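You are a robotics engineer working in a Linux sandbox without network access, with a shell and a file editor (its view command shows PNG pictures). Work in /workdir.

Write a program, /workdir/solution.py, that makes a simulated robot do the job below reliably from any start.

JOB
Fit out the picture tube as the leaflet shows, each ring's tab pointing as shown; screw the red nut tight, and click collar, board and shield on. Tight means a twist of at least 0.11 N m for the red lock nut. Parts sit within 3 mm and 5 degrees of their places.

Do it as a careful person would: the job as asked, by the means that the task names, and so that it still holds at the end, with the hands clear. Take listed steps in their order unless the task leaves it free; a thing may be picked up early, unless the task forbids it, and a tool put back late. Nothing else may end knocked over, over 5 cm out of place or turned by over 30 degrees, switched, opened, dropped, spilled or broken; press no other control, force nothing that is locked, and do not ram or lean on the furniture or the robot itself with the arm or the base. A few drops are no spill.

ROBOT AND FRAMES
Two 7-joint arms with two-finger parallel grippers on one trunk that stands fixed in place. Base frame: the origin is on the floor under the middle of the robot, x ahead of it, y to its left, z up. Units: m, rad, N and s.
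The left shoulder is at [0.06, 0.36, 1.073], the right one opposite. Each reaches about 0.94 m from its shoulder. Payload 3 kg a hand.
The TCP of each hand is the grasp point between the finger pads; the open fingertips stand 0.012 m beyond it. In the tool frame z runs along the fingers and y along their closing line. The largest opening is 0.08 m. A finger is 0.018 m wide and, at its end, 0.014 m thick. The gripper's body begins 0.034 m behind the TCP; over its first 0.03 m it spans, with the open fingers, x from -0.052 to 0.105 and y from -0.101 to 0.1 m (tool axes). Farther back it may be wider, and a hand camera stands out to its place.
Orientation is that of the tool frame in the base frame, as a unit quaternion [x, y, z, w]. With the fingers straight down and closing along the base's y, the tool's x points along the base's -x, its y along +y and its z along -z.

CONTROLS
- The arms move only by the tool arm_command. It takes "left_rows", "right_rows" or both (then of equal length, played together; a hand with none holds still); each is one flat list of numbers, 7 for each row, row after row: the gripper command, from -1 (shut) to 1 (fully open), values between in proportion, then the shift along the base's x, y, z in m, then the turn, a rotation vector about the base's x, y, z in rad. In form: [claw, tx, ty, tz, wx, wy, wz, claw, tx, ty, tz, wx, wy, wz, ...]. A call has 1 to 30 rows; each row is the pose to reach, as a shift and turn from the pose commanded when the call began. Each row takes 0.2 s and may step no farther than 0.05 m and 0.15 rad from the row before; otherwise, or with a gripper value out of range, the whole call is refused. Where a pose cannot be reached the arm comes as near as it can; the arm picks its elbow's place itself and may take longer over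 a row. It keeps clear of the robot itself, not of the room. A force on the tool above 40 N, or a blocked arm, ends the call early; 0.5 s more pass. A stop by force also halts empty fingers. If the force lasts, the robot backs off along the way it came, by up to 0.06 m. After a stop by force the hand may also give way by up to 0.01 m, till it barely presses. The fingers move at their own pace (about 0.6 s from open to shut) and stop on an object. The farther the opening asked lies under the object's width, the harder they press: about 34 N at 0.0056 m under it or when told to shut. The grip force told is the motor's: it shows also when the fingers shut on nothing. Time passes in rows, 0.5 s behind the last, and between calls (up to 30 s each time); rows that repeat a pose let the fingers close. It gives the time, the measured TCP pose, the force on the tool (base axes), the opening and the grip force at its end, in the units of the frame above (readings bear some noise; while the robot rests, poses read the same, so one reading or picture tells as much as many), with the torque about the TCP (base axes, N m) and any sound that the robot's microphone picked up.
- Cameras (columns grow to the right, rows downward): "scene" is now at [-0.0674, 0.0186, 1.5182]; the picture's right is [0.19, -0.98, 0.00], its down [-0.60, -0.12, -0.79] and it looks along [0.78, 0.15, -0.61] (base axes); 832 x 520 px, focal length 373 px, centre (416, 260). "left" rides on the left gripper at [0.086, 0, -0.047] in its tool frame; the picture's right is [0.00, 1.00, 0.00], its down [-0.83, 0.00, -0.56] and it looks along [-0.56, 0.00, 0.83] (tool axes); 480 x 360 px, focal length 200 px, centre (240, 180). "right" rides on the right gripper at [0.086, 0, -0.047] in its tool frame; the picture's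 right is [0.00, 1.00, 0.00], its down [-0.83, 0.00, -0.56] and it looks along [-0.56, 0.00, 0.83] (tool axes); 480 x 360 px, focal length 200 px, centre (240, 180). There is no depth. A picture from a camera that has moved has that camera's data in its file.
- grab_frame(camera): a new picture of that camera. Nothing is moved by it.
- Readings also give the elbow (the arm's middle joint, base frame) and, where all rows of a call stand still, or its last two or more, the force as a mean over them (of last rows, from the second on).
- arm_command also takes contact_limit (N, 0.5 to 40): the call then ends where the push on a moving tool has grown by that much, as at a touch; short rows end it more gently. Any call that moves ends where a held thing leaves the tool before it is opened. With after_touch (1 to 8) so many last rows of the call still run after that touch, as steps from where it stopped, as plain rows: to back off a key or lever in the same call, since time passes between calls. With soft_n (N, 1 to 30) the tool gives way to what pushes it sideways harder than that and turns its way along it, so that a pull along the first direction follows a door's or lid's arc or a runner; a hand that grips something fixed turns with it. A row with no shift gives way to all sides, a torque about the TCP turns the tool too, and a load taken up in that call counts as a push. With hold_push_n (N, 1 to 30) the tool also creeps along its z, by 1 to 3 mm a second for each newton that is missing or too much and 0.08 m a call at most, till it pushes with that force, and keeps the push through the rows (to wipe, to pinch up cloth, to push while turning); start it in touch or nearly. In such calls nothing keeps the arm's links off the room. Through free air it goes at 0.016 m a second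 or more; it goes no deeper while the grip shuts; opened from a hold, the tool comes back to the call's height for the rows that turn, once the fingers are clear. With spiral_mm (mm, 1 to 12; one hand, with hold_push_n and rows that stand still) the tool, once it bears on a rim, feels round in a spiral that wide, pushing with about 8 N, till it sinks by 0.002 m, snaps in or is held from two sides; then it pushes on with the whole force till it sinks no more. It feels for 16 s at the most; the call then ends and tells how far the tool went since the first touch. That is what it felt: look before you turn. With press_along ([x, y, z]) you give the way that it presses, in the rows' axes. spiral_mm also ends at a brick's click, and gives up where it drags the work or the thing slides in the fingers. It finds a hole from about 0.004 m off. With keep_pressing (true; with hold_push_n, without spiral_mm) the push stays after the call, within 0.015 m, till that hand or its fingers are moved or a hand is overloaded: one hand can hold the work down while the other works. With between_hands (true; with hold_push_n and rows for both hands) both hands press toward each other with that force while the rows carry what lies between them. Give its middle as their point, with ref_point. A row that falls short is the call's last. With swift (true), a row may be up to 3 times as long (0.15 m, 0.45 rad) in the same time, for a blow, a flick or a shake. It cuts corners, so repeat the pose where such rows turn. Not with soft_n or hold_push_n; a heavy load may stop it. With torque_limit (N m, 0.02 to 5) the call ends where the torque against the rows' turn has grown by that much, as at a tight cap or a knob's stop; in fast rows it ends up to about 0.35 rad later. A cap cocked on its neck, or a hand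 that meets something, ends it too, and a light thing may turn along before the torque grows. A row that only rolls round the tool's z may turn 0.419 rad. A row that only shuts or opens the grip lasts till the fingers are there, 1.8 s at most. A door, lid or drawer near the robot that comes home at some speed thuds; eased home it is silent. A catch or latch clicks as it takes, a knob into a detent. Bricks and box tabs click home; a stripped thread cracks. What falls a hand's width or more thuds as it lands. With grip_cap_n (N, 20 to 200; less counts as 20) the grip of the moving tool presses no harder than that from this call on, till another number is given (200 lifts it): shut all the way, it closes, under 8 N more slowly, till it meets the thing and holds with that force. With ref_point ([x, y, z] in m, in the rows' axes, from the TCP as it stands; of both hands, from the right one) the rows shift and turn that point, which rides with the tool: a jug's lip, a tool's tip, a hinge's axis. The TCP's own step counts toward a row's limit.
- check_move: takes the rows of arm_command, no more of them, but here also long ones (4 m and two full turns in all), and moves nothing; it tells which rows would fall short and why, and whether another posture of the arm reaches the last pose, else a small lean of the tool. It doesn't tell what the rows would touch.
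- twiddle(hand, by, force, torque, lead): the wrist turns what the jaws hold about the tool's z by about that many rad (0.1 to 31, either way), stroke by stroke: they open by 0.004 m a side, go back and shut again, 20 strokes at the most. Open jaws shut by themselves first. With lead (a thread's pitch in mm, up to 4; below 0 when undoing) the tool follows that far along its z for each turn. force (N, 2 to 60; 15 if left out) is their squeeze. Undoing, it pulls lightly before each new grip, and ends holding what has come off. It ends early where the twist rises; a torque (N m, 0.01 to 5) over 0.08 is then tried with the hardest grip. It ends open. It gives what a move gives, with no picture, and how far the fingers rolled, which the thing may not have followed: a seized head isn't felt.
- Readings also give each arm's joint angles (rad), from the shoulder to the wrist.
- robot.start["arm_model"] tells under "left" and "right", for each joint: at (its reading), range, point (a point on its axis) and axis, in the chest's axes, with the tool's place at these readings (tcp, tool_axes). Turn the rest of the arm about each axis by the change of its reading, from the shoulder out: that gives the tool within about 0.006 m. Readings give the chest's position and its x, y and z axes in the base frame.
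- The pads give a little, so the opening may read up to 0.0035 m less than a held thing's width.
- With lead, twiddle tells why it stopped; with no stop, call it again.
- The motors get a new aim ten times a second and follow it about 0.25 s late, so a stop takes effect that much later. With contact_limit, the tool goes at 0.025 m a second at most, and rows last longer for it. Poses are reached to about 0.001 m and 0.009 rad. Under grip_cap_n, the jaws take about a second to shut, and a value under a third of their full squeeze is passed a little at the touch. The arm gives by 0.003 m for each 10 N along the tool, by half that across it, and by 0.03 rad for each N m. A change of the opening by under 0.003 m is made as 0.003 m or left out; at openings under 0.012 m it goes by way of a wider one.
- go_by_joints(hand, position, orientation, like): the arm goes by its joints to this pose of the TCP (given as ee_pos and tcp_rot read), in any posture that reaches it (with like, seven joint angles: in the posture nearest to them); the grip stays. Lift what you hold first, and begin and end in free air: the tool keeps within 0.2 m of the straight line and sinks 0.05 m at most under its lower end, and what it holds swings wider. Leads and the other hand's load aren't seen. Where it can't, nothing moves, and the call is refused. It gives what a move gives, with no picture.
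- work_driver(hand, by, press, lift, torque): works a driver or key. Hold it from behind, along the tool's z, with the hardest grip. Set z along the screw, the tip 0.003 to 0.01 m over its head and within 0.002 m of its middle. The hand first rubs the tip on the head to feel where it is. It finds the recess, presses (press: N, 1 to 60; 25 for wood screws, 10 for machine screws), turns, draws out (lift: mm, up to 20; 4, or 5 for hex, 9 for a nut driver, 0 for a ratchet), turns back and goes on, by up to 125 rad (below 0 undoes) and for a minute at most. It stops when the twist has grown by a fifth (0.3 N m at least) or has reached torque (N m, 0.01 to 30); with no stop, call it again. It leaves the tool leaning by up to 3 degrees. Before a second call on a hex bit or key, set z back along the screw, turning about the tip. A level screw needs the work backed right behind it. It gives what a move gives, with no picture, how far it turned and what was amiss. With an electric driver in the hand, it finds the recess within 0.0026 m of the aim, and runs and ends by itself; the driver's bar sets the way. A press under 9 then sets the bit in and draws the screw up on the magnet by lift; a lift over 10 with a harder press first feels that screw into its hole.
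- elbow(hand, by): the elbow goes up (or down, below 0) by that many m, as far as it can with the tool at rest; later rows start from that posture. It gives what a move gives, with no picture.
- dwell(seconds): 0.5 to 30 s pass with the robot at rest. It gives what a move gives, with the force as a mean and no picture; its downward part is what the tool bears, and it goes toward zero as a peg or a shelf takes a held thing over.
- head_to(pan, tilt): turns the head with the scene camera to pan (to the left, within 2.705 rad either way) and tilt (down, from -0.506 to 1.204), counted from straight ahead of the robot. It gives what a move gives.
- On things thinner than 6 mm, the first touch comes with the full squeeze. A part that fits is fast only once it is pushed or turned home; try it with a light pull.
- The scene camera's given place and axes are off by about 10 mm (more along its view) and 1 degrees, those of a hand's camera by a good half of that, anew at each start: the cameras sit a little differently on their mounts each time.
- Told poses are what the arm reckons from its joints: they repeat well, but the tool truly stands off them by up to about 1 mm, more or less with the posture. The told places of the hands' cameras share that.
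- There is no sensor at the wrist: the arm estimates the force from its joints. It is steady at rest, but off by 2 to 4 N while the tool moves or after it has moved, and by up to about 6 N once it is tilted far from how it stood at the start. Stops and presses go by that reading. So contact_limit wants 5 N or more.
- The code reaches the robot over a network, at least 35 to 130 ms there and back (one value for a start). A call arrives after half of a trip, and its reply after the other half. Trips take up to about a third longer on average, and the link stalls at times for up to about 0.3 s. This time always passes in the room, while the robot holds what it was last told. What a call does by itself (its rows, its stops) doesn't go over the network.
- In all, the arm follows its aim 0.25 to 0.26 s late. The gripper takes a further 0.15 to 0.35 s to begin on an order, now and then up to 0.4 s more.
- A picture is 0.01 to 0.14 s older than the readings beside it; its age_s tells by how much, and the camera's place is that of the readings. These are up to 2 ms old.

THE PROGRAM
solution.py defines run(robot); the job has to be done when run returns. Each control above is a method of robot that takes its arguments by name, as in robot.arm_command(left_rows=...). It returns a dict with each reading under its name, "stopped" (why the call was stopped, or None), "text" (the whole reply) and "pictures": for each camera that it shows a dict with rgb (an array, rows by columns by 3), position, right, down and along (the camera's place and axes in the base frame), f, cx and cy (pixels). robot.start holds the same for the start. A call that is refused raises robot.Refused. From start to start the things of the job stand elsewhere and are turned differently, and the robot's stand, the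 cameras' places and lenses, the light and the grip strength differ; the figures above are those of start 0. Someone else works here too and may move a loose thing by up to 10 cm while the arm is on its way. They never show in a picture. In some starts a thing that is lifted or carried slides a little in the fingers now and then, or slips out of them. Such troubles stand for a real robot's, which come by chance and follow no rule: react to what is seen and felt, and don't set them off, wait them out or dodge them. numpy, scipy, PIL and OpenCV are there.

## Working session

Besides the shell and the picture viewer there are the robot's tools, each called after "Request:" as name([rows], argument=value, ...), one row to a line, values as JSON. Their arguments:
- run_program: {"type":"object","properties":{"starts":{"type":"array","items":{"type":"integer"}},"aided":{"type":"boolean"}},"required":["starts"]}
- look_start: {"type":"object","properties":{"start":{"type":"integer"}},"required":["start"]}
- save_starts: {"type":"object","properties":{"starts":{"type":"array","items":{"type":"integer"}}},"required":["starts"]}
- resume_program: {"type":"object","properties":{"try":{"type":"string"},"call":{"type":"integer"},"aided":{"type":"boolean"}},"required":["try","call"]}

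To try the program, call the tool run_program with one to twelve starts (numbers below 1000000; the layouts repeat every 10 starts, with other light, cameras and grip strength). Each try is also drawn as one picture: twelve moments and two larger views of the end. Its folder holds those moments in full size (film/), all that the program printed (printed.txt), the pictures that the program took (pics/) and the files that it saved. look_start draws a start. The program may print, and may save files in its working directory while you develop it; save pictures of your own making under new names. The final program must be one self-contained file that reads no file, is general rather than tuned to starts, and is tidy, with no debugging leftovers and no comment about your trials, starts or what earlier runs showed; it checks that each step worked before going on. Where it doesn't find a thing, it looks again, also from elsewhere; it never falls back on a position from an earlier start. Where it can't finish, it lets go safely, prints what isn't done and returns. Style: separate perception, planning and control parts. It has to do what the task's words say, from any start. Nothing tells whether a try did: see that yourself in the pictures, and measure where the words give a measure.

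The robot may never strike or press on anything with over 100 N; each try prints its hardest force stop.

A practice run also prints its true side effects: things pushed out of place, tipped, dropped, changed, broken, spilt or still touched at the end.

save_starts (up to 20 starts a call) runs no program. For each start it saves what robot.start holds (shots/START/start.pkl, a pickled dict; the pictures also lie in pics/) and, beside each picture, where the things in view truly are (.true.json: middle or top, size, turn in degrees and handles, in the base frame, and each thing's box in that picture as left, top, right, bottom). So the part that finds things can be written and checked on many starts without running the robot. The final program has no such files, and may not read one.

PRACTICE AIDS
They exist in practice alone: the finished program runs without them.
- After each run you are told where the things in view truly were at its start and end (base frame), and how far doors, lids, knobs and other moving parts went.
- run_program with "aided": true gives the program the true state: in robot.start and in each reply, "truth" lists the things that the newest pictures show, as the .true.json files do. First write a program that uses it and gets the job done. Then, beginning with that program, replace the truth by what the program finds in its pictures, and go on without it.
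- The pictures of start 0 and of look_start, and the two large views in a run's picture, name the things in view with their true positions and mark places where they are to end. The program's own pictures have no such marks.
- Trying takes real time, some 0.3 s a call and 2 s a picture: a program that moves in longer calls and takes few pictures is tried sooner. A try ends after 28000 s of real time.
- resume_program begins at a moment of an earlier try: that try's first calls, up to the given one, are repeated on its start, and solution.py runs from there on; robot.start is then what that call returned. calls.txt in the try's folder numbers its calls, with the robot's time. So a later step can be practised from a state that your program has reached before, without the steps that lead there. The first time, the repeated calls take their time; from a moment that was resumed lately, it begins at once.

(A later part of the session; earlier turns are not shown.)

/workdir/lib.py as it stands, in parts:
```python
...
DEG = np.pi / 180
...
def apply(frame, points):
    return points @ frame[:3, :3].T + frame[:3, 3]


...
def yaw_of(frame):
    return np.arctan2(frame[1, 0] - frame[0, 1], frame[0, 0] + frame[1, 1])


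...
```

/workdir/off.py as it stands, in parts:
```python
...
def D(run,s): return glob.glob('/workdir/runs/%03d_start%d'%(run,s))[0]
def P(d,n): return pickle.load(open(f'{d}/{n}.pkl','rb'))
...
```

Request:
run_program(starts=[30,32,34,36,38,33,31,37], aided=true)

```text
start 30: the program ran to its end; ended at 893 s after 467 calls; force stops 0; side effects: none; picture: runs/023_start30/film.png
truly, at the start (base frame, m): picture tube middle [0.695, 0.164, 0.968], turned -76.0 degrees; blue degaussing coil middle [0.703, 0.435, 0.865], turned 9.0 degrees; deflection yoke middle [0.669, 0.47, 0.903], turned -132.0 degrees; purple magnet ring middle [0.685, -0.018, 0.878], turned -90.0 degrees; white spacer middle [0.76, -0.018, 0.878], turned -90.0 degrees; green magnet ring middle [0.684, -0.085, 0.878], turned -90.0 degrees; white spacer middle [0.76, -0.085, 0.878], turned -90.0 degrees; yellow magnet ring middle [0.684, -0.151, 0.878], turned -90.0 degrees; white spacer middle [0.759, -0.152, 0.878], turned -90.0 degrees; red lock nut middle [0.759, -0.219, 0.88], turned 0.0 degrees; steel neck collar middle [0.691, -0.218, 0.88], turned 0.0 degrees; brown neck board middle [0.962, 0.206, 0.871], turned 37.0 degrees; tin shield middle [0.72, -0.285, 0.867], turned 156.0 degrees; small spray bottle trigger middle [0.72, 0.619, 1.04], turned to -0.0 degrees (shut 0.0, open 20.0); yoke rest middle [0.91, 0.335, 0.87], turned -90.0 degrees; ring board middle [0.705, -0.118, 0.869], turned -90.0 degrees
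truly, at the end (base frame, m): picture tube middle [0.695, 0.164, 0.968], turned -76.0 degrees; blue degaussing coil middle [0.696, 0.164, 0.887], turned -76.0 degrees; deflection yoke middle [0.694, 0.163, 0.999], turned -75.0 degrees; purple magnet ring middle [0.693, 0.17, 1.006], turned -166.0 degrees; white spacer middle [0.695, 0.163, 1.027], turned -86.0 degrees; green magnet ring middle [0.688, 0.16, 1.015], turned -73.0 degrees; yellow magnet ring middle [0.696, 0.156, 1.023], turned 15.0 degrees; red lock nut middle [0.695, 0.163, 1.034], turned -28.0 degrees; steel neck collar middle [0.695, 0.164, 1.045], turned -6.0 degrees; brown neck board middle [0.695, 0.164, 1.076], turned -76.0 degrees; tin shield middle [0.701, 0.165, 1.088], turned 104.0 degrees
truly, parts that move: small spray bottle trigger turns from 0 (shut) to 20 (open) degrees: -0 at the start, -0 to -0 on the way, -0 at the end; right door of the cupboard turns from 0 (shut) to 110 (open) degrees: 0 at the start, 0 to 0 on the way, 0 at the end
144 attempt: the coil is not in its place
743 take: the fingers met something on the way to the board
cpu 90 views 109 loose []

start 32: the program ran to its end; ended at 899 s after 481 calls; force stops 2, the hardest at 40 N; side effects: none; picture: runs/023_start32/film.png
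truly, at the start (base frame, m): picture tube middle [0.729, 0.155, 0.968], turned -86.0 degrees; blue degaussing coil middle [0.71, 0.397, 0.865], turned -22.0 degrees; deflection yoke middle [0.636, 0.464, 0.905], turned -71.0 degrees; purple magnet ring middle [0.707, -0.04, 0.878], turned -100.0 degrees; white spacer middle [0.782, -0.052, 0.878], turned -100.0 degrees; green magnet ring middle [0.696, -0.105, 0.878], turned -100.0 degrees; white spacer middle [0.77, -0.118, 0.878], turned -100.0 degrees; yellow magnet ring middle [0.685, -0.171, 0.878], turned -100.0 degrees; white spacer middle [0.759, -0.184, 0.878], turned -100.0 degrees; red lock nut middle [0.748, -0.25, 0.88], turned -10.0 degrees; steel neck collar middle [0.681, -0.238, 0.88], turned -10.0 degrees; brown neck board middle [0.893, 0.208, 0.871], turned -165.0 degrees; tin shield middle [0.595, 0.114, 0.867], turned 161.0 degrees; small spray bottle trigger middle [0.72, 0.619, 1.04], turned to -0.0 degrees (shut 0.0, open 20.0); ring board middle [0.711, -0.142, 0.869], turned -100.0 degrees
truly, at the end (base frame, m): picture tube middle [0.729, 0.155, 0.968], turned -86.0 degrees; blue degaussing coil middle [0.729, 0.156, 0.887], turned 95.0 degrees; deflection yoke middle [0.729, 0.155, 0.999], turned -86.0 degrees; purple magnet ring middle [0.729, 0.162, 1.006], turned -175.0 degrees; green magnet ring middle [0.722, 0.154, 1.015], turned -86.0 degrees; yellow magnet ring middle [0.73, 0.147, 1.023], turned 3.0 degrees; red lock nut middle [0.73, 0.155, 1.034], turned -22.0 degrees; steel neck collar middle [0.729, 0.155, 1.045], turned -8.0 degrees; brown neck board middle [0.729, 0.155, 1.076], turned -86.0 degrees; tin shield middle [0.597, 0.113, 0.867], turned 162.0 degrees
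truly, parts that move: small spray bottle trigger turns from 0 (shut) to 20 (open) degrees: -0 at the start, -0 to -0 on the way, -0 at the end; right door of the cupboard turns from 0 (shut) to 110 (open) degrees: 0 at the start, 0 to 0 on the way, 0 at the end
150 attempt: the coil is not in its place
857 attempt: the shield does not go on
874 attempt: the shield is out of reach
877 attempt: the shield is out of reach
880 attempt: the shield is out of reach
884 attempt: the shield is out of reach
887 attempt: the shield is out of reach
890 attempt: the shield is out of reach
893 attempt: the shield is out of reach
Stopped: the shield is out of reach. Not fitted: shield.
cpu 110 views 108 loose ['shield']

start 34: the program ran to its end; ended at 872 s after 441 calls; force stops 0; side effects: none; picture: runs/023_start34/film.png
truly, at the start (base frame, m): picture tube middle [0.671, 0.167, 0.968], turned 105.0 degrees; blue degaussing coil middle [0.698, 0.436, 0.865], turned 12.0 degrees; deflection yoke middle [0.634, 0.42, 0.903], turned 89.0 degrees; purple magnet ring middle [0.685, -0.033, 0.878], turned -85.0 degrees; white spacer middle [0.76, -0.026, 0.878], turned -85.0 degrees; green magnet ring middle [0.691, -0.099, 0.878], turned -85.0 degrees; white spacer middle [0.766, -0.092, 0.878], turned -85.0 degrees; yellow magnet ring middle [0.697, -0.165, 0.878], turned -85.0 degrees; white spacer middle [0.772, -0.158, 0.878], turned -85.0 degrees; red lock nut middle [0.778, -0.225, 0.88], turned 5.0 degrees; steel neck collar middle [0.711, -0.231, 0.88], turned 5.0 degrees; brown neck board middle [0.931, 0.191, 0.871], turned 169.0 degrees; tin shield middle [0.621, -0.053, 0.875], turned 171.0 degrees; ring board middle [0.714, -0.13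, 0.869], turned -85.0 degrees; leaflet middle [0.936, -0.075, 0.993], turned -90.0 degrees
truly, at the end (base frame, m): picture tube middle [0.671, 0.167, 0.968], turned 105.0 degrees; blue degaussing coil middle [0.671, 0.167, 0.887], turned 105.0 degrees; deflection yoke middle [0.672, 0.168, 0.999], turned 104.0 degrees; purple magnet ring middle [0.672, 0.16, 1.006], turned 15.0 degrees; white spacer middle [0.671, 0.167, 1.027], turned -90.0 degrees; green magnet ring middle [0.678, 0.169, 1.015], turned 104.0 degrees; yellow magnet ring middle [0.669, 0.174, 1.023], turned -166.0 degrees; red lock nut middle [0.671, 0.167, 1.034], turned -58.0 degrees; steel neck collar middle [0.671, 0.167, 1.045], turned -20.0 degrees; brown neck board middle [0.671, 0.167, 1.076], turned 105.0 degrees; tin shield middle [0.665, 0.165, 1.087], turned 105.0 degrees
truly, parts that move: small spray bottle trigger turns from 0 (shut) to 20 (open) degrees: -0 at the start, -0 to -0 on the way, -0 at the end; right door of the cupboard turns from 0 (shut) to 110 (open) degrees: 0 at the start, 0 to 0 on the way, 0 at the end
196 take: the fingers did not close on the board
214 take: the fingers did not close on the board
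570 go: the nut slipped out of the fingers
754 go: the collar slipped out of the fingers
cpu 90 views 108 loose []

start 36: the program ran to its end; ended at 762 s after 380 calls; force stops 0; side effects: none; picture: runs/023_start36/film.png
truly, at the start (base frame, m): picture tube middle [0.652, 0.15, 0.968], turned -85.0 degrees; blue degaussing coil middle [0.667, 0.397, 0.865], turned -177.0 degrees; deflection yoke middle [0.65, 0.467, 0.905], turned -4.0 degrees; purple magnet ring middle [0.648, -0.038, 0.878], turned -88.0 degrees; white spacer middle [0.723, -0.035, 0.878], turned -88.0 degrees; green magnet ring middle [0.65, -0.104, 0.878], turned -88.0 degrees; white spacer middle [0.725, -0.102, 0.878], turned -88.0 degrees; yellow magnet ring middle [0.652, -0.171, 0.878], turned -88.0 degrees; white spacer middle [0.728, -0.168, 0.878], turned -88.0 degrees; red lock nut middle [0.73, -0.235, 0.88], turned 2.0 degrees; steel neck collar middle [0.662, -0.237, 0.88], turned 2.0 degrees; brown neck board middle [0.856, 0.479, 0.879], turned -51.0 degrees; tin shield middle [0.568, -0.141, 0.872], turned 14.0 degrees; ring board middle [0.671, -0.137, 0.869], turned -88.0 degrees; yoke rest middle [0.86, 0.335, 0.87], turned -90.0 degrees; leaflet middle [0.89, -0.053, 0.993], turned -89.0 degrees
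truly, at the end (base frame, m): picture tube middle [0.651, 0.15, 0.968], turned -85.0 degrees; blue degaussing coil middle [0.652, 0.15, 0.887], turned 95.0 degrees; deflection yoke middle [0.65, 0.15, 0.999], turned -83.0 degrees; purple magnet ring middle [0.65, 0.157, 1.006], turned -175.0 degrees; white spacer middle [0.651, 0.15, 1.027], turned -83.0 degrees; green magnet ring middle [0.644, 0.149, 1.015], turned -83.0 degrees; yellow magnet ring middle [0.651, 0.143, 1.023], turned 6.0 degrees; red lock nut middle [0.651, 0.15, 1.034], turned -3.0 degrees; steel neck collar middle [0.651, 0.15, 1.045], turned -13.0 degrees; brown neck board middle [0.651, 0.15, 1.076], turned -84.0 degrees; tin shield middle [0.657, 0.151, 1.087], turned 95.0 degrees
truly, parts that move: small spray bottle trigger turns from 0 (shut) to 20 (open) degrees: -0 at the start, -0 to -0 on the way, -0 at the end; right door of the cupboard turns from 0 (shut) to 110 (open) degrees: 0 at the start, 0 to 0 on the way, 0 at the end
625 go: the right arm did not get through (stopped in row 14 (right hand): the arm was blocked (forearm on something o
629 go: the right arm did not get through (stopped in row 4 (right hand): the arm was blocked; the commanded pose is n
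cpu 75 views 90 loose []

start 38: the program ran to its end; ended at 770 s after 371 calls; force stops 0; side effects: none; picture: runs/023_start38/film.png
truly, at the start (base frame, m): picture tube middle [0.672, 0.147, 0.968], turned 84.0 degrees; blue degaussing coil middle [0.731, 0.473, 0.865], turned 175.0 degrees; deflection yoke middle [0.786, 0.357, 0.901], turned -90.0 degrees; purple magnet ring middle [0.68, -0.033, 0.878], turned -91.0 degrees; white spacer middle [0.755, -0.034, 0.878], turned -91.0 degrees; green magnet ring middle [0.679, -0.099, 0.878], turned -91.0 degrees; white spacer middle [0.754, -0.1, 0.878], turned -91.0 degrees; yellow magnet ring middle [0.678, -0.166, 0.878], turned -91.0 degrees; white spacer middle [0.753, -0.167, 0.878], turned -91.0 degrees; red lock nut middle [0.752, -0.234, 0.88], turned -1.0 degrees; steel neck collar middle [0.684, -0.233, 0.88], turned -1.0 degrees; brown neck board middle [0.952, 0.505, 0.871], turned -172.0 degrees; tin shield middle [0.583, -0.018, 0.867], turned 59.0 degrees; ring board middle [0.699, -0.133, 0.869], turned -91.0 degrees
truly, at the end (base frame, m): picture tube middle [0.672, 0.147, 0.968], turned 84.0 degrees; blue degaussing coil middle [0.672, 0.147, 0.887], turned 84.0 degrees; deflection yoke middle [0.673, 0.147, 0.999], turned 82.0 degrees; purple magnet ring middle [0.671, 0.14, 1.006], turned -8.0 degrees; green magnet ring middle [0.68, 0.146, 1.015], turned 83.0 degrees; yellow magnet ring middle [0.674, 0.155, 1.023], turned 172.0 degrees; red lock nut middle [0.672, 0.147, 1.034], turned -21.0 degrees; steel neck collar middle [0.672, 0.147, 1.045], turned -9.0 degrees; brown neck board middle [0.672, 0.147, 1.076], turned 84.0 degrees; tin shield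 middle [0.666, 0.147, 1.087], turned 84.0 degrees
truly, parts that move: small spray bottle trigger turns from 0 (shut) to 20 (open) degrees: -0 at the start, -0 to -0 on the way, -0 at the end; right door of the cupboard turns from 0 (shut) to 110 (open) degrees: 0 at the start, 0 to 0 on the way, 0 at the end
154 attempt: the coil is not in its place
690 go: the right arm did not get through (stopped in row 15 (right hand): the arm was blocked; the commanded pose is 
cpu 81 views 91 loose []

start 33: the program ran to its end; ended at 845 s after 422 calls; force stops 0; side effects: none; picture: runs/023_start33/film.png
truly, at the start (base frame, m): picture tube middle [0.705, 0.044, 0.968], turned -85.0 degrees; blue degaussing coil middle [0.786, 0.298, 0.865], turned 91.0 degrees; deflection yoke middle [0.94, 0.112, 0.902], turned 136.0 degrees; purple magnet ring middle [0.725, -0.12, 0.878], turned -90.0 degrees; white spacer middle [0.8, -0.12, 0.878], turned -90.0 degrees; green magnet ring middle [0.725, -0.187, 0.878], turned -90.0 degrees; white spacer middle [0.8, -0.187, 0.878], turned -90.0 degrees; yellow magnet ring middle [0.725, -0.253, 0.878], turned -90.0 degrees; white spacer middle [0.8, -0.253, 0.878], turned -90.0 degrees; red lock nut middle [0.8, -0.32, 0.88], turned 0.0 degrees; steel neck collar middle [0.732, -0.32, 0.88], turned 0.0 degrees; brown neck board middle [0.946, 0.4, 0.875], turned 87.0 degrees; tin shield middle [0.739, -0.389, 0.867], turned 86.0 degrees
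truly, at the end (base frame, m): picture tube middle [0.705, 0.044, 0.968], turned -85.0 degrees; blue degaussing coil middle [0.704, 0.045, 0.887], turned 95.0 degrees; deflection yoke middle [0.703, 0.044, 0.999], turned -85.0 degrees; purple magnet ring middle [0.703, 0.051, 1.006], turned -175.0 degrees; white spacer middle [0.704, 0.044, 1.027], turned -85.0 degrees; green magnet ring middle [0.697, 0.043, 1.015], turned -85.0 degrees; white spacer middle [0.705, 0.044, 1.019], turned -85.0 degrees; yellow magnet ring middle [0.705, 0.036, 1.023], turned 5.0 degrees; white spacer middle [0.704, 0.043, 1.01], turned -85.0 degrees; red lock nut middle [0.704, 0.044, 1.034], turned -15.0 degrees; steel neck collar middle [0.705, 0.044, 1.045], turned -2.0 degrees; brown neck board middle [0.705, 0.044, 1.076], turned -86.0 degrees; tin shield middle [0.711, 0.045, 1.087], turned -85.0 degrees
truly, parts that move: small spray bottle trigger turns from 0 (shut) to 20 (open) degrees: -0 at the start, -0 to -0 on the way, -0 at the end
118 attempt: the coil is not in its place
238 go: the yoke slipped out of the fingers
750 go: the right arm has no free way
774 set_down: the right arm did not get through (it fell short)
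cpu 114 views 105 loose []

start 31: the program ran to its end; ended at 705 s after 362 calls; force stops 0; side effects: none; picture: runs/023_start31/film.png
truly, at the start (base frame, m): picture tube middle [0.728, 0.195, 0.968], turned -94.0 degrees; blue degaussing coil middle [0.674, 0.44, 0.865], turned 84.0 degrees; deflection yoke middle [0.704, 0.483, 0.898], turned -58.0 degrees; purple magnet ring middle [0.672, 0.016, 0.878], turned -86.0 degrees; white spacer middle [0.747, 0.021, 0.878], turned -86.0 degrees; green magnet ring middle [0.677, -0.051, 0.878], turned -86.0 degrees; white spacer middle [0.752, -0.045, 0.878], turned -86.0 degrees; yellow magnet ring middle [0.681, -0.117, 0.878], turned -86.0 degrees; white spacer middle [0.756, -0.112, 0.878], turned -86.0 degrees; red lock nut middle [0.761, -0.179, 0.88], turned 4.0 degrees; steel neck collar middle [0.693, -0.183, 0.88], turned 4.0 degrees; brown neck board middle [0.827, 0.472, 0.871], turned 143.0 degrees; tin shield middle [0.588, -0.262, 0.867], turned -68.0 degrees; ring board middle [0.699, -0.082, 0.869], turned -86.0 degrees; leaflet middle [0.936, -0.075, 0.993], turned -90.0 degrees
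truly, at the end (base frame, m): picture tube middle [0.666, 0.204, 0.968], turned -94.0 degrees; blue degaussing coil middle [0.666, 0.204, 0.887], turned 86.0 degrees; deflection yoke middle [0.666, 0.205, 0.999], turned -93.0 degrees; purple magnet ring middle [0.666, 0.212, 1.006], turned 178.0 degrees; green magnet ring middle [0.659, 0.205, 1.015], turned -91.0 degrees; white spacer middle [0.666, 0.205, 1.027], turned -61.0 degrees; yellow magnet ring middle [0.666, 0.198, 1.023], turned -3.0 degrees; red lock nut middle [0.666, 0.205, 1.034], turned -70.0 degrees; steel neck collar middle [0.666, 0.204, 1.045], turned -1.0 degrees; brown neck board middle [0.666, 0.204, 1.076], turned -94.0 degrees; tin shield middle [0.672, 0.204, 1.087], turned -94.0 degrees
truly, parts that move: small spray bottle trigger turns from 0 (shut) to 20 (open) degrees: -0 at the start, -0 to -0 on the way, -0 at the end; right door of the cupboard turns from 0 (shut) to 110 (open) degrees: 0 at the start, 0 to 0 on the way, 0 at the end
128 attempt: the coil is not in its place
235 attempt: the purple ring is not in its place
cpu 70 views 91 loose []

start 37: the program ran to its end; ended at 663 s after 335 calls; force stops 0; side effects: none; picture: runs/023_start37/film.png
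truly, at the start (base frame, m): picture tube middle [0.616, -0.299, 0.968], turned -141.0 degrees; blue degaussing coil middle [0.769, -0.063, 0.865], turned 47.0 degrees; deflection yoke middle [0.827, -0.222, 0.898], turned 126.0 degrees; purple magnet ring middle [0.482, -0.426, 0.878], turned -133.0 degrees; white spacer middle [0.537, -0.478, 0.878], turned -133.0 degrees; green magnet ring middle [0.436, -0.475, 0.878], turned -133.0 degrees; white spacer middle [0.491, -0.527, 0.878], turned -133.0 degrees; yellow magnet ring middle [0.39, -0.524, 0.878], turned -133.0 degrees; white spacer middle [0.446, -0.575, 0.878], turned -133.0 degrees; red lock nut middle [0.4, -0.624, 0.88], turned -43.0 degrees; steel neck collar middle [0.35, -0.578, 0.88], turned -43.0 degrees; brown neck board middle [0.836, -0.457, 0.871], turned 2.0 degrees; tin shield middle [0.335, -0.493, 0.875], turned 73.0 degrees; ring board middle [0.428, -0.513, 0.869], turned -133.0 degrees; leaflet middle [0.609, -0.645, 0.993], turned -133.0 degrees
truly, at the end (base frame, m): picture tube middle [0.616, -0.299, 0.968], turned -141.0 degrees; blue degaussing coil middle [0.615, -0.298, 0.887], turned 39.0 degrees; deflection yoke middle [0.615, -0.298, 0.999], turned -140.0 degrees; purple magnet ring middle [0.621, -0.293, 1.006], turned 130.0 degrees; green magnet ring middle [0.61, -0.292, 1.015], turned -140.0 degrees; white spacer middle [0.615, -0.298, 1.027], turned -139.0 degrees; yellow magnet ring middle [0.609, -0.303, 1.023], turned -51.0 degrees; red lock nut middle [0.615, -0.298, 1.034], turned -54.0 degrees; steel neck collar middle [0.616, -0.299, 1.045], turned -50.0 degrees; brown neck board middle [0.616, -0.299, 1.076], turned -141.0 degrees; tin shield middle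 [0.619, -0.303, 1.087], turned 41.0 degrees; ring board middle [0.428, -0.513, 0.869], turned -133.0 degrees; leaflet middle [0.609, -0.645, 0.993], turned -133.0 degrees
truly, parts that move: small spray bottle trigger turns from 0 (shut) to 20 (open) degrees: -0 at the start, -0 to -0 on the way, -0 at the end; right door of the cupboard turns from 0 (shut) to 110 (open) degrees: 0 at the start, 0 to 0 on the way, 0 at the end
cpu 73 views 87 loose []
```

```bash
cd /workdir; cat > ctx.sh <<'E'
#!/bin/bash
# ctx.sh RUN START PATTERN BEFORE AFTER [width]
grep -m1 -B$4 -A$5 -E "$3" runs/$(printf %03d $1)_start$2/log.txt | sed -e "s/arm_com //; s/{'contact_limit': 6}/cl/; s/  */ /g; s/stopped in row/row/; s/ (right hand)//; s/ (left hand)//; s/'stops so far[^']*',* *//; s/the \(left\|right\) tool went since the first touch/went/; s/hold_push_n/push/" | cut -c1-${6:-210}
E
chmod +x ctx.sh; ./ctx.sh 23 32 'ATTEMPT shield' 8 48 250
```

```text
 728 c378 l cl [788.1, 482.8, 876.1] F [-0.8, -0.4, 0.6] gap 0.0705 J3 0.016 []
 732 c382 held_pose v100 board [787.7, 483.0, 906.9] y165 t1 ERR [ 0.8 0. -0.8] yaw 0 tilt 0 d[-0.4 0. 0.6 0.2 0.3 0.1] | 0.58/0.67 0.58/0.70
 732 c382 LINE_UP
 736 c384 held_pose v101 board [728.7, 155.0, 1086.1] y-176 t0 ERR [ 0.7 0. -0.7] yaw -0 tilt 0 d[-0.2 0. 0.2 0.1 -0. 0. ] | 0.51/0.71 0.50/0.73
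 736 c384 track_tube v101 [728.3, 154.8, 859.9] y-176 t0 ERR [-0.4 -0.2 -0.1] yaw -0 tilt 0 | 0.53/0.65
 738 c385 PUT_ON
 740 c386 l cl [729.4, 154.9, 1082.7] F [0.4, 0.1, 0.4] gap 0.0548 J3 0.087 ['row 7: TOUCH']
 743 c387 l {'push': 29} [729.8, 155.0, 1081.2] F [-1.6, 1.7, 28.3] gap 0.0548 J3 0.087 ['heard: snap']
 747 c390 ATTEMPT shield
 747 c390 APPROACH shield
 752 c394 confirm v103 shield [594.5, 114.1, 859.4] y-109 t0 ERR [-0.5 0.1 -0.8] yaw 0 tilt 0 | 0.79/0.83 0.81/0.67 0.73/0.89 0.71/0.90
 752 c394 TAKE shield left yaw 90 lean 0 cost 2.5 goal [0.735, 0.155, 1.08]
 759 c398 l cl [594.7, 114.2, 875.9] F [0.0, 0.2, -0.6] gap 0.0418 J3 0.173 []
 763 c402 held_pose v104 shield [593.8, 114.6, 906.7] y-109 t1 ERR [-1.1 0.5 0.5] yaw 0 tilt 0 d[ 0.3 0. -0.2 0.1 1.7 -0.2] | 0.50/0.79 0.50/0.50
 763 c402 LINE_UP
 770 c404 held_pose v105 shield [733.7, 168.5, 1088.6] y-179 t38 ERR [ -1.3 9.3 -12. ] yaw -3 tilt 1 d[12.9 -0.2 10.3 -1.3 38.5 3. ] | 0.50/0.43 0.50/0.64
 770 c404 track_tube v105 [728.0, 155.1, 859.9] y-176 t0 ERR [-0.8 0.2 -0.1] yaw -0 tilt 0 | 0.68/0.68
 775 c407 PUT_ON
 777 c408 l cl [735.5, 162.4, 1108.3] F [0.7, 1.5, 0.3] gap 0.0273 J3 0.464 ['row 7: TOUCH']
 779 c409 l {'push': 29} [735.0, 159.0, 1101.3] F [-3.0, -4.2, 23.9] gap 0.0278 J3 0.464 []
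 786 c414 l {'push': 29} [734.5, 162.6, 1097.9] F [-5.7, 1.0, -0.5] gap 0.0275 J3 0.466 ['row 6: the force on the tool passed its limit at 40 N (the readings are from after the stop)']
 788 c415 l {} [734.8, 162.6, 1097.7] F [1.7, 1.1, -3.3] gap 0.0335 J3 0.466 []
 788 c416 l {} [735.8, 162.6, 1098.8] F [-0.8, 0.9, -2.1] gap 0.0335 J3 0.464 []
 790 c417 l {} [735.4, 162.3, 1101.0] F [-2.5, 0.7, 2.2] gap 0.0275 J3 0.466 []
 791 c418 l {'push': 29} [734.7, 162.3, 1095.0] F [-4.0, 1.0, 0.2] gap 0.0275 J3 0.468 ['row 5: the force on the tool passed its limit at 40 N (the readings are from after the stop)']
 793 c419 l {} [734.8, 162.4, 1094.9] F [-1.1, 0.0, 1.1] gap 0.0335 J3 0.468 []
 794 c420 l {} [734.9, 162.5, 1095.5] F [-0.7, 0.4, -2.2] gap 0.0335 J3 0.468 []
 795 c421 l {} [734.8, 162.4, 1095.9] F [-2.4, 0.2, -1.9] gap 0.0278 J3 0.468 []
 797 c422 l {} [734.8, 162.7, 1141.1] F [0.5, 0.1, -1.4] gap 0.0278 J3 0.468 []
 797 c422 LINE_UP
 798 c423 l {} [736.4, 162.8, 1131.4] F [0.6, 1.6, -0.9] gap 0.0278 J3 0.464 []
 798 c424 held_pose v106 shield [734.7, 155.8, 1099.3] y-176 t0 ERR [ -3.4 7.8 -18.9] yaw -1 tilt 5 dNONE | 0.50/0.17 0.50/0.12
 798 c424 track_tube v106 [728.4, 153.7, 859.9] y-176 t0 ERR [-0.3 -1.2 -0.1] yaw 0 tilt 0 | 0.58/0.68
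 799 c425 l {} [736.5, 161.6, 1127.0] F [0.4, 1.8, -1.0] gap 0.0278 J3 0.466 []
 800 c426 l {} [736.6, 160.5, 1127.3] F [-0.1, 1.8, -1.5] gap 0.0278 J3 0.463 []
 801 c427 l {} [736.5, 161.4, 1127.2] F [0.2, 1.9, -1.2] gap 0.0278 J3 0.466 []
 801 c427 PUT_ON
 803 c428 l cl [736.4, 161.4, 1107.6] F [-0.6, 0.6, -0.6] gap 0.0278 J3 0.466 []
 806 c429 l {'push': 29} [736.0, 162.6, 1095.6] F [-4.9, 2.3, 28.2] gap 0.0275 J3 0.469 []
 807 c430 l {} [736.4, 162.2, 1095.7] F [-0.2, 1.7, 2.9] gap 0.0275 J3 0.466 []
 809 c431 l {} [736.8, 161.5, 1095.3] F [1.3, 1.7, 1.9] gap 0.0338 J3 0.466 []
 810 c432 l {} [736.7, 161.1, 1096.2] F [-0.1, 0.8, -0.4] gap 0.0335 J3 0.466 []
 811 c433 l {} [736.7, 161.1, 1096.2] F [0.0, 1.0, -0.1] gap 0.0275 J3 0.466 []
 814 c434 l {'push': 29} [736.5, 161.5, 1094.6] F [-5.0, 0.6, 28.7] gap 0.0275 J3 0.471 []
 815 c435 l {} [736.4, 161.5, 1095.3] F [-0.7, 0.7, 1.8] gap 0.0275 J3 0.466 []
 816 c436 l {} [736.1, 161.8, 1095.5] F [-0.2, 0.3, 2.3] gap 0.0335 J3 0.466 []
 817 c437 l {} [736.1, 161.8, 1095.8] F [0.2, -0.1, -0.2] gap 0.0335 J3 0.466 []
 818 c438 l {} [736.5, 162.1, 1095.6] F [1.1, 0.1, 0.8] gap 0.0278 J3 0.466 []
 821 c439 l {'push': 29} [736.4, 162.1, 1094.6] F [-5.2, 1.4, 29.7] gap 0.0275 J3 0.471 []
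 822 c440 l {} [736.8, 162.0, 1095.0] F [-0.6, 1.5, 0.9] gap 0.0275 J3 0.466 []
 823 c441 l {} [736.3, 161.6, 1095.1] F [1.2, 0.1, 1.3] gap 0.0335 J3 0.466 []
 824 c442 l {} [736.4, 161.6, 1095.3] F [1.4, 0.1, -0.6] gap 0.0335 J3 0.466 []
 826 c443 l {} [736.3, 161.8, 1095.4] F [1.2, 0.5, -1.2] gap 0.0275 J3 0.466 []
 827 c444 l {} [736.8, 161.5, 1140.1] F [0.4, -0.6, -1.8] gap 0.0275 J3 0.466 []
 827 c444 LINE_UP
 828 c445 l {} [736.2, 160.5, 1132.4] F [0.6, 0.9, -1.1] gap 0.0275 J3 0.463 []
 828 c446 held_pose v107 shield [734.1, 154.2, 1098.9] y-176 t1 ERR [ -3.8 12.2 -21.3] yaw -1 tilt 6 dNONE | 0.50/0.00 0.50/0.08
```

```bash
cd /workdir && ./ctx.sh 23 36 'FAILED.*blocked' 8 14 330; echo; ./ctx.sh 23 38 'FAILED.*blocked' 8 8 330; echo;  ./ctx.sh 23 33 'FAILED.*free way' 10 22
```

```text
 603 c295 PUT_ON
 606 c296 r cl [651.1, 148.3, 1077.2] F [0.2, -1.3, 0.9] gap 0.03 J3 -0.157 ['row 10: TOUCH']
 607 c297 r cl [651.1, 148.4, 1076.5] F [0.3, -0.9, 0.6] gap 0.03 J3 -0.155 ['row 3: TOUCH']
 613 c298 r {'push': 15, 'spiral_mm': 4} [650.7, 148.2, 1056.8] F [-0.9, -0.7, 0.9] gap 0.03 J3 -0.143 ['went: [-0.0004, -0.0002, 0.0001]', 'row 10: it sank and bears again, or is held from two sides']
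 616 c299 r {'push': 29} [650.9, 147.9, 1055.4] F [-3.9, -3.7, 28.4] gap 0.03 J3 -0.138 ['heard: snap']
 620 c302 ATTEMPT board
 620 c302 APPROACH board
 625 c303 r {} [447.4, -259.9, 1166.7] F [0.2, -0.4, 0.6] gap 0.042 J3 -0.237 ['the right forearm leant on something, up to 54 N', 'hardest press of base, trunk or arm so far: 51 N', 'row 14: the arm was blocked (forearm on something outside)']
 625 c303 FAILED the right arm did not get through (row 14: the arm was blocked (forearm on something outside); the commanded pose is now the measured one)
 625 c303 RECOVER
 626 c304 r {} [447.2, -259.9, 1207.4] F [-0.3, 0.1, 0.8] gap 0.042 J3 -0.225 ['hardest press of base, trunk or arm so far: 51 N', ]
 626 c304 ATTEMPT board
 626 c304 APPROACH board
 629 c305 r {} [420.4, -316.0, 1193.1] F [-0.7, -0.5, 1.0] gap 0.042 J3 -0.188 ['the right forearm leant on something, up to 58 N', 'hardest press of base, trunk or arm so far: 55 N', 'row 4: the arm was blocked']
 629 c305 FAILED the right arm did not get through (row 4: the arm was blocked; the commanded pose is now the measured one)
 629 c305 RECOVER
 631 c306 r {} [420.1, -316.0, 1233.0] F [0.0, -0.7, 1.2] gap 0.042 J3 -0.178 ['hardest press of base, trunk or arm so far: 55 N', ]
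 631 c306 ATTEMPT board
 631 c306 APPROACH board
 632 c307 r {} [400.4, -359.2, 1190.0] F [-0.1, 0.0, 1.7] gap 0.042 J3 -0.223 ['hardest press of base, trunk or arm so far: 55 N', ]
 639 c308 l {} [759.7, 500.2, 961.7] F [0.3, -0.4, -0.1] gap 0.07 J3 -0.309 ['hardest press of base, trunk or arm so far: 55 N', ]
 644 c310 l {} [759.8, 500.4, 916.6] F [0.2, 0.1, -0.3] gap 0.07 J3 -0.37 ['hardest press of base, trunk or arm so far: 55 N', ]
 644 c311 confirm v80 board [759.4, 500.2, 858.9] y-111 t0 ERR [-1.6 -0.8 -0.9] yaw 0 tilt 0 | 0.61/0.85 0.59/0.84 0.59/0.83 0.60/0.83

 671 c316 PUT_ON
 673 c317 r cl [671.3, 146.1, 1078.3] F [1.1, -1.4, 2.1] gap 0.0301 J3 -0.087 ['row 9: TOUCH']
 674 c318 r cl [671.4, 146.2, 1078.3] F [1.6, -0.7, 1.4] gap 0.0301 J3 -0.086 ['row 3: TOUCH']
 678 c319 r {'push': 15, 'spiral_mm': 4} [671.5, 145.7, 1057.4] F [-0.9, -0.8, 2.9] gap 0.0303 J3 -0.079 ['went: [0.0003, -0.0007, -0.0206]', 'row 10: it sank and bears again, or is held from two sides']
 681 c320 r {'push': 29} [671.4, 145.1, 1055.7] F [-3.3, -2.7, 28.9] gap 0.0304 J3 -0.079 ['heard: snap']
 686 c323 ATTEMPT board
 686 c323 APPROACH board
 690 c324 r {} [437.8, -287.1, 1175.7] F [-0.2, -1.9, 1.2] gap 0.0424 J3 -0.204 ['the right forearm leant on something, up to 40 N', 'row 15: the arm was blocked']
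 690 c324 FAILED the right arm did not get through (row 15: the arm was blocked; the commanded pose is now the measured one)
 690 c324 RECOVER
 692 c325 r {} [437.4, -287.0, 1215.3] F [0.2, -2.1, -0.3] gap 0.0424 J3 -0.19 []
 692 c325 ATTEMPT board
 692 c325 APPROACH board
 694 c326 r {} [400.2, -360.2, 1190.5] F [0.9, -0.5, 2.4] gap 0.0424 J3 -0.248 []
 697 c327 l {} [795.0, 352.5, 962.0] F [-0.2, -0.2, 0.5] gap 0.0698 J3 -0.052 []
 700 c329 l {} [795.5, 352.2, 917.7] F [0.5, -0.4, 2.1] gap 0.0698 J3 -0.147 []
 700 c330 confirm v85 board [795.4, 353.0, 860.1] y9 t0 ERR [-0.6 -0. 0.3] yaw -0 tilt 0 | 0.61/0.78 0.60/0.79 0.61/0.79 0.62/0.79

 721 c363 l cl [703.7, 44.2, 1091.4] F [-0.1, -1.4, 0.1] gap 0.065 J3 0.387 ['row 5: TOUCH']
 722 c364 l cl [704.5, 44.1, 1091.0] F [-1.7, -1.3, -1.7] gap 0.065 J3 0.386 ['row 4: TOUCH']
 725 c365 l {'push': 15, 'spiral_mm': 4} [704.7, 43.3, 1082.4] F [-3.5, -1.1, -0.2] gap 0.065 J3 0.384 ['went: [0.0005, -0.0005, -0.0084]', 'heard: snap', 'row 10: it sank and bears again, or is held from two s
 728 c367 ATTEMPT shield
 728 c367 APPROACH shield
 737 c372 confirm v96 shield [739.1, -389.0, 861.1] y176 t0 ERR [0.1 0. 0.9] yaw 0 tilt 0 | 0.51/0.93 0.51/0.94 0.58/0.95 0.58/0.96
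 737 c372 TAKE shield right yaw 90 lean 18 cost 4.1 goal [0.674, 0.22, 0.861]
 745 c377 r cl [738.8, -391.4, 875.3] F [1.3, -0.5, 0.4] gap 0.0422 J3 -0.154 ['row 11: TOUCH']
 750 c382 held_pose v97 shield [739.2, -388.9, 907.7] y176 t2 ERR [1.2 0.3 0.5] yaw 0 tilt 0 d[ 1.2 0. 0.7 -0. -1.7 0.1] | 0.50/0.51 0.50/0.10
 750 c382 SET_DOWN
 750 c382 FAILED the right arm has no free way
 750 c382 RECOVER
 758 c383 SET_DOWN
 773 c385 held_pose v98 shield [641.0, 217.1, 886.0] y-151 t27 ERR [-2.5 6.4 -5. ] yaw 3 tilt 2 d[ 6.7 0.2 7.4 1.3 26.5 -2.1] | 0.50/0.13 0.50/0.52
 774 c386 r {} [644.5, 206.0, 904.4] F [2.1, -0.3, 1.9] gap 0.0274 J3 -0.003 ['right hand out of reach, approached as far as the arm can: row 3 (row 3: the arm is stretched; short by 0.001 m and 0.087 rad)']
 774 c386 FAILED the right arm did not get through (it fell short)
 774 c386 RECOVER
 776 c387 SET_DOWN
 789 c389 held_pose v99 shield [645.6, 191.3, 891.9] y-32 t0 ERR [-3.4 -1.7 -3.3] yaw 3 tilt 26 dNONE | 0.50/0.47 0.50/0.55
 792 c391 r cl [647.4, 193.6, 893.2] F [1.3, 1.8, 2.9] gap 0.0274 J3 0.271 ['row 6: TOUCH']
 796 c394 ATTEMPT shield
 796 c394 APPROACH shield
 806 c399 confirm v101 shield [652.6, 201.1, 860.4] y-38 t3 ERR [-0.7 1.4 0.1] yaw -1 tilt 0 | 0.81/0.71 0.87/0.83 0.81/0.71 0.87/0.84
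 811 c403 confirm v103 shield [652.0, 201.7, 860.6] y-37 t0 ERR [-1. 1.7 0.4] yaw 0 tilt 0 | 0.89/0.86 0.86/0.87 0.87/0.84 0.86/0.86
 811 c403 TAKE shield left yaw 0 lean 0 cost 1.5 goal [0.71, 0.045, 1.08]
 816 c406 l cl [652.3, 202.0, 876.6] F [0.2, -1.5, -1.2] gap 0.0517 J3 0.141 []
 821 c410 held_pose v104 shield [652.4, 201.3, 908.5] y-36 t0 ERR [-0.6 0.3 0.3] yaw 1 tilt 0 d[-0.8 0. -0.3 0. -0.2 -0.7] | 0.50/0.98 0.50/0.66
 821 c410 LINE_UP
 828 c412 held_pose v105 shield [708.6, 45.3, 1100.4] y4 t1 ERR [-1.3 0.3 1.2] yaw 0 tilt 0 d[ 0.6 0. -0.3 -0. 1.1 0.2] | 0.50/0.95 0.50/0.62
 828 c412 track_tube v105 [704.0, 44.6, 860.4] y-175 t0 ERR [-1. 0.5 0.4] yaw -0 tilt 0 | 0.71/0.70
 832 c415 PUT_ON
 834 c416 l cl [710.1, 44.8, 1100.1] F [-0.4, -1.0, -0.6] gap 0.0372 J3 0.117 ['row 7: TOUCH']
 835 c417 l cl [710.0, 44.8, 1100.1] F [-0.4, -0.9, -0.8] gap 0.0372 J3 0.117 ['row 3: TOUCH']
```

```bash
cd /workdir && ls runs/023_start36 | grep -v pkl; ls runs/023_start36/film; sed -n 300,308p runs/023_start36/calls.txt | cut -c1-300; cat src/50_kinematics.py
```

```text
calls.txt
film
film.png
log.txt
pics
printed.txt
solution.py
00_0s.png
01_22s.png
02_72s.png
03_94s.png
04_126s.png
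05_156s.png
06_225s.png
07_285s.png
08_355s.png
09_442s.png
10_678s.png
11_762s.png
300 617.2 s arm_command
301 619.1 s arm_command
302 620.5 s arm_command
303 624.8 s arm_command
304 626.5 s arm_command
305 629.0 s arm_command
306 630.6 s arm_command
307 632.0 s arm_command
308 639.2 s arm_command
# ======================================================================================
# Planning
# ======================================================================================

def hand_spheres():
    """Spheres that fill the hand and wrist: x, y, z, radius (tool frame) and the finger they ride on."""
    spheres = [(0, 0, z, radius, 0) for z, radius in ((-135, 52), (-170, 52), (-203, 60), (-237, 58))]
    spheres += [(87, 0, -49, 22, 0), (78, 0, -76, 18, 0), (50, 0, -90, 16, 0), (0, 68, -122, 25, 0), (0, -68, -122, 25, 0)]
    spheres += [(-44, y, z, 9, 0) for y in (-11, 11) for z in (-52, -73)] + [(-30, 0, -56, 12, 0)]
    for y in np.linspace(-96, 96, 17):
        spheres += [(x, y, -40, 6, 0) for x in (-14, 0, 14)]
    for y in np.linspace(-86, 86, 9):
        spheres += [(x * side, y, z, 17, 0) for x, z in ((10, -58), (16, -83)) for side in (-1, 1)]
    for side in (-1, 1):
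        spheres += [(x, side * y, z, 0, side) for x in (-9, 0, 9) for y in (0, 7, 14) for z in (FINGERTIP / MM, 3)]
        spheres += [(0, side * 10, -6, 10, side), (0, side * 14, -16, 12, side), (0, side * 15, -27, 12, side)]
    return np.array(spheres) * [MM, MM, MM, MM, 1]


class Chain:
    """The kinematics and the bulk of one arm, with its elbow up."""

    HAND = hand_spheres()
    # Spheres of the forearm: how far back from the wrist, how far to the inner side, radius.
    FOREARM = np.array([(0, 0, 56), (0, 40, 56), (0, 76, 56), (45, 90, 42), (90, 85, 40), (135, 68, 42),
                        (180, 35, 55), (230, 0, 62), (290, 0, 62)]) * MM
    RADII = np.r_[HAND[:, 3], FOREARM[:, 2], 0.11]
    FREE = [0, 1, 3, 4, 5, 6]

    def __init__(self, model, chest):
        self.at, self.anchors = np.array(model["at"]), apply(chest, np.array(model["point"]))
        self.axes = unit(np.array(model["axis"])) @ chest[:3, :3].T
        self.tool = chest @ pose(model["tcp"], Rotation.from_matrix(np.transpose(model["tool_axes"])).as_rotvec())
        self.shoulder = self.anchors[0]
        self.inward = -np.sign(model["point"][0][1])
        self.low, self.high = np.array(model["range"]).T + [[0.2], [-0.2]]
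        self.low[3], self.low[5] = 0.62, 0.3  # short of the stretched elbow and the straight wrist

    def forward(self, joints):
        """Tool poses, and points on and directions of the joint axes, for rows of joint angles."""
        moved, anchors, axes = np.eye(4)[None], [], []
        for anchor, axis, angles in zip(self.anchors, self.axes, (joints - self.at).T):
            turn = np.tile(np.eye(4), (len(joints), 1, 1))
            turn[:, :3, :3] = Rotation.from_rotvec(np.outer(angles, axis)).as_matrix()
            turn[:, :3, 3] = anchor - turn[:, :3, :3] @ anchor
            moved = moved @ turn
            anchors.append(moved[:, :3, :3] @ anchor + moved[:, :3, 3])
            axes.append(moved[:, :3, :3] @ axis)
        return moved @ self.tool, np.stack(anchors, 1), np.stack(axes, 1)

    def bearing(self, points):
        return np.arctan2(points[..., 1] - self.shoulder[1], points[..., 0] - self.shoulder[0])

    def solve(self, tools):
        """Joint angles for tool poses, and how awkward they are (infinite where out of reach)."""
        joints = np.tile([0.0, 0.4, 0.0, 1.4, 0.0, 1.2, 0.0], (len(tools), 1))
        joints[:, 0] = self.bearing(tools[:, :3, 3] - 0.2 * tools[:, :3, 2]) * self.axes[0, 2]
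        now, _, axes = self.forward(joints)
        roll = now[:, :3, :3].transpose(0, 2, 1) @ tools[:, :3, :3]
        joints[:, 6] = np.arctan2(roll[:, 1, 0] - roll[:, 0, 1], roll[:, 0, 0] + roll[:, 1, 1])
        joints[:, 6] *= (axes[:, 6] * now[:, :3, 2]).sum(1)
        for _ in range(10):
            now, anchors, axes = self.forward(joints)
            turn = Rotation.from_matrix(tools[:, :3, :3] @ now[:, :3, :3].transpose(0, 2, 1)).as_rotvec()
            miss = np.c_[tools[:, :3, 3] - now[:, :3, 3], 0.3 * turn]
            slopes = np.dstack([np.cross(axes, now[:, None, :3, 3] - anchors), 0.3 * axes])[:, self.FREE]
            step = np.linalg.solve(slopes @ slopes.transpose(0, 2, 1) + 2e-5 * np.eye(6), slopes @ miss[..., None])[..., 0]
            joints[:, self.FREE] += step / np.maximum(np.abs(step).max(1, keepdims=True) / 0.6, 1)
            joints[:, 3] = np.maximum(joints[:, 3], self.low[3] - 0.05)
        middle = (self.low[6] + self.high[6]) / 2
        joints[:, 6] = middle + wrap(joints[:, 6] - middle)
        room = np.minimum(joints - self.low, self.high - joints)
        strain = (np.maximum(1 - room / 0.45, 0) ** 2).sum(1)
        return joints, np.where((norm(miss) < MM) & (room.min(1) > 0), strain, np.inf)

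    def spheres(self, joints, gaps):
        """The middles of the spheres with the RADII, for rows of joint angles and finger gaps."""
        tools, anchors, axes = self.forward(joints)
        hand = self.HAND[:, :3] + np.multiply.outer(np.broadcast_to(gaps, len(joints)) / 2, np.outer(self.HAND[:, 4], (0, 1, 0)))
        hand = hand @ tools[:, :3, :3].transpose(0, 2, 1) + tools[:, None, :3, 3]
        back = axes[:, 4] * np.sign((axes[:, 4] * (anchors[:, 3] - anchors[:, 4])).sum(1, keepdims=True))
        forearm = anchors[:, None, 4] + self.FOREARM[:, :2] @ np.stack([back, self.inward * axes[:, 5]], 1)
        return np.concatenate([hand, forearm, anchors[:, None, 3]], 1)
```

View /workdir/runs/023_start36/film.png

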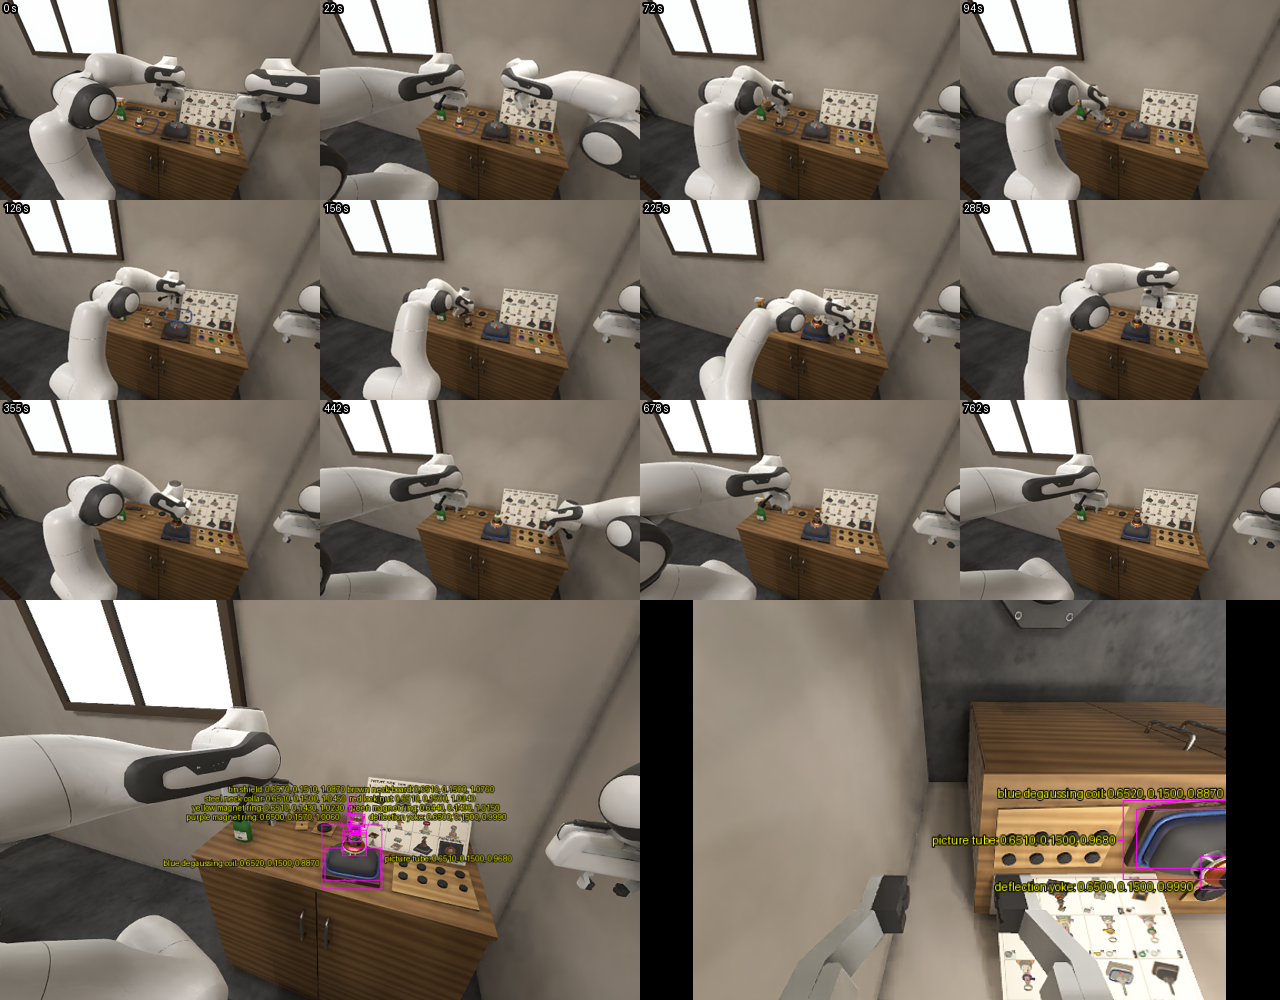

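```bash
cd /workdir && cat > solution.py <<'E'
def run(robot):
    s=robot.start
    print({k:s[k] for k in s if k.startswith('right') and k!='right_moment'})
    print(s['text'][:600])
E
cat > t.py <<'E'
from off import *
for s in (36,38,30,32,34,33,31):
    d=D(23,s); (F,half),_,_=P(d,'room'); print(s,F[:3,3],yaw_of(F)/DEG,half,'right end',apply(F,np.array([[-half[0],-half[1],0],[half[0],-half[1],0]]))[:,:2].ravel())
E
python3 t.py
```

```text
36 [0.74 0.25 0.86] 0.0 [0.24 0.56] right end [ 0.51 -0.31  0.98 -0.31]
38 [0.79 0.25 0.86] 0.0 [0.24 0.55] right end [ 0.55 -0.31  1.03 -0.31]
30 [0.8  0.25 0.86] 0.0 [0.24 0.55] right end [ 0.56 -0.31  1.04 -0.31]
32 [0.79 0.25 0.86] 0.0 [0.24 0.55] right end [ 0.55 -0.31  1.03 -0.31]
34 [0.8  0.25 0.86] 0.0 [0.24 0.55] right end [ 0.56 -0.31  1.04 -0.31]
33 [0.84 0.18 0.86] 0.0 [0.24 0.58] right end [ 0.6  -0.41  1.08 -0.41]
31 [0.79 0.25 0.86] -0.49999999999999434 [0.24 0.56] right end [ 0.55 -0.3   1.03 -0.31]
```

Request:
resume_program(try="023_start36", call=303)

```text
start 36: the program ran to its end; ended at 625 s after 0 calls; force stops 0; side effects: none; picture: runs/024_start36/film.png
truly, at the start (base frame, m): picture tube middle [0.652, 0.15, 0.968], turned -85.0 degrees; blue degaussing coil middle [0.667, 0.397, 0.865], turned -177.0 degrees; deflection yoke middle [0.65, 0.467, 0.905], turned -4.0 degrees; purple magnet ring middle [0.648, -0.038, 0.878], turned -88.0 degrees; white spacer middle [0.723, -0.035, 0.878], turned -88.0 degrees; green magnet ring middle [0.65, -0.104, 0.878], turned -88.0 degrees; white spacer middle [0.725, -0.102, 0.878], turned -88.0 degrees; yellow magnet ring middle [0.652, -0.171, 0.878], turned -88.0 degrees; white spacer middle [0.728, -0.168, 0.878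], turned -88.0 degrees; red lock nut middle [0.73, -0.235, 0.88], turned 2.0 degrees; steel neck collar middle [0.662, -0.237, 0.88], turned 2.0 degrees; brown neck board middle [0.856, 0.479, 0.879], turned -51.0 degrees; tin shield middle [0.568, -0.141, 0.872], turned 14.0 degrees; ring board middle [0.671, -0.137, 0.869], turned -88.0 degrees; yoke rest middle [0.86, 0.335, 0.87], turned -90.0 degrees; leaflet middle [0.89, -0.053, 0.993], turned -89.0 degrees
truly, at the end (base frame, m): picture tube middle [0.651, 0.15, 0.968], turned -85.0 degrees; blue degaussing coil middle [0.652, 0.15, 0.887], turned 95.0 degrees; deflection yoke middle [0.65, 0.15, 0.999], turned -83.0 degrees; purple magnet ring middle [0.65, 0.157, 1.006], turned -175.0 degrees; white spacer middle [0.651, 0.15, 1.027], turned -83.0 degrees; green magnet ring middle [0.644, 0.149, 1.015], turned -83.0 degrees; white spacer middle [0.651, 0.15, 1.01], turned -74.0 degrees; yellow magnet ring middle [0.651, 0.143, 1.023], turned 6.0 degrees; white spacer middle [0.651, 0.15, 1.019], turned -61.0 degrees; red lock nut middle [0.651, 0.15, 1.034], turned -3.0 degrees; steel neck collar middle [0.651, 0.15, 1.045], turned -13.0 degrees; brown neck board middle [0.761, 0.501, 0.871], turned -21.0 degrees; tin shield middle [0.568, -0.141, 0.872], turned 14.0 degrees; ring board middle [0.671, -0.137, 0.869], turned -88.0 degrees
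truly, parts that move: small spray bottle trigger turns from 0 (shut) to 20 (open) degrees: -0 at the start, -0 to -0 on the way, -0 at the end
{'right_ee_pos': [0.4475, -0.2597, 1.1669], 'right_tcp_rot': [-0.13, 0.991, 0.002, 0.019], 'right_contact_force': [0.2, -0.4, 0.6], 'right_finger_gap': 0.042, 'right_grip_force': 0.1, 'right_joint angles': [0.545, -0.546, -0.237, 2.353, -0.131, 1.286, 0.112], 'right_elbow': [-0.012, -0.4258, 1.385], "right joints allow a turn about the tool's z of": [3.142, -4.712]}
time: 624.8
left_ee_pos: [0.3998, 0.3596, 1.1898]
left_tcp_rot: [0.001, 1.0, -0.003, -0.001]
left_contact_force: [1.6, 0.4, 1.3]
left_moment: [-0.02, 0.11, 0.09]
left_finger_gap: 0.06
left_grip_force: 0.1
left_joint angles: [0.035, -0.696, -0.026, 2.405, -0.012, 1.435, 0.014]
left_elbow: [-0.0791, 0.3671, 1.3679]
right_ee_pos: [0.4475, -0.2597, 1.1669]
right_tcp_rot: [-0.13, 0.991, 0.002, 0.019]
right_contact_force: [0.2, -0.4, 0.6]
right_moment: [0.13, 0.19, -0.01]
right_finger_gap: 0.042
right_grip_force: 0.1
right_joint angles: [0.545, -0.546, -0.237, 2.353, -0.131, 1.286, 0.112]
right_elbo
```

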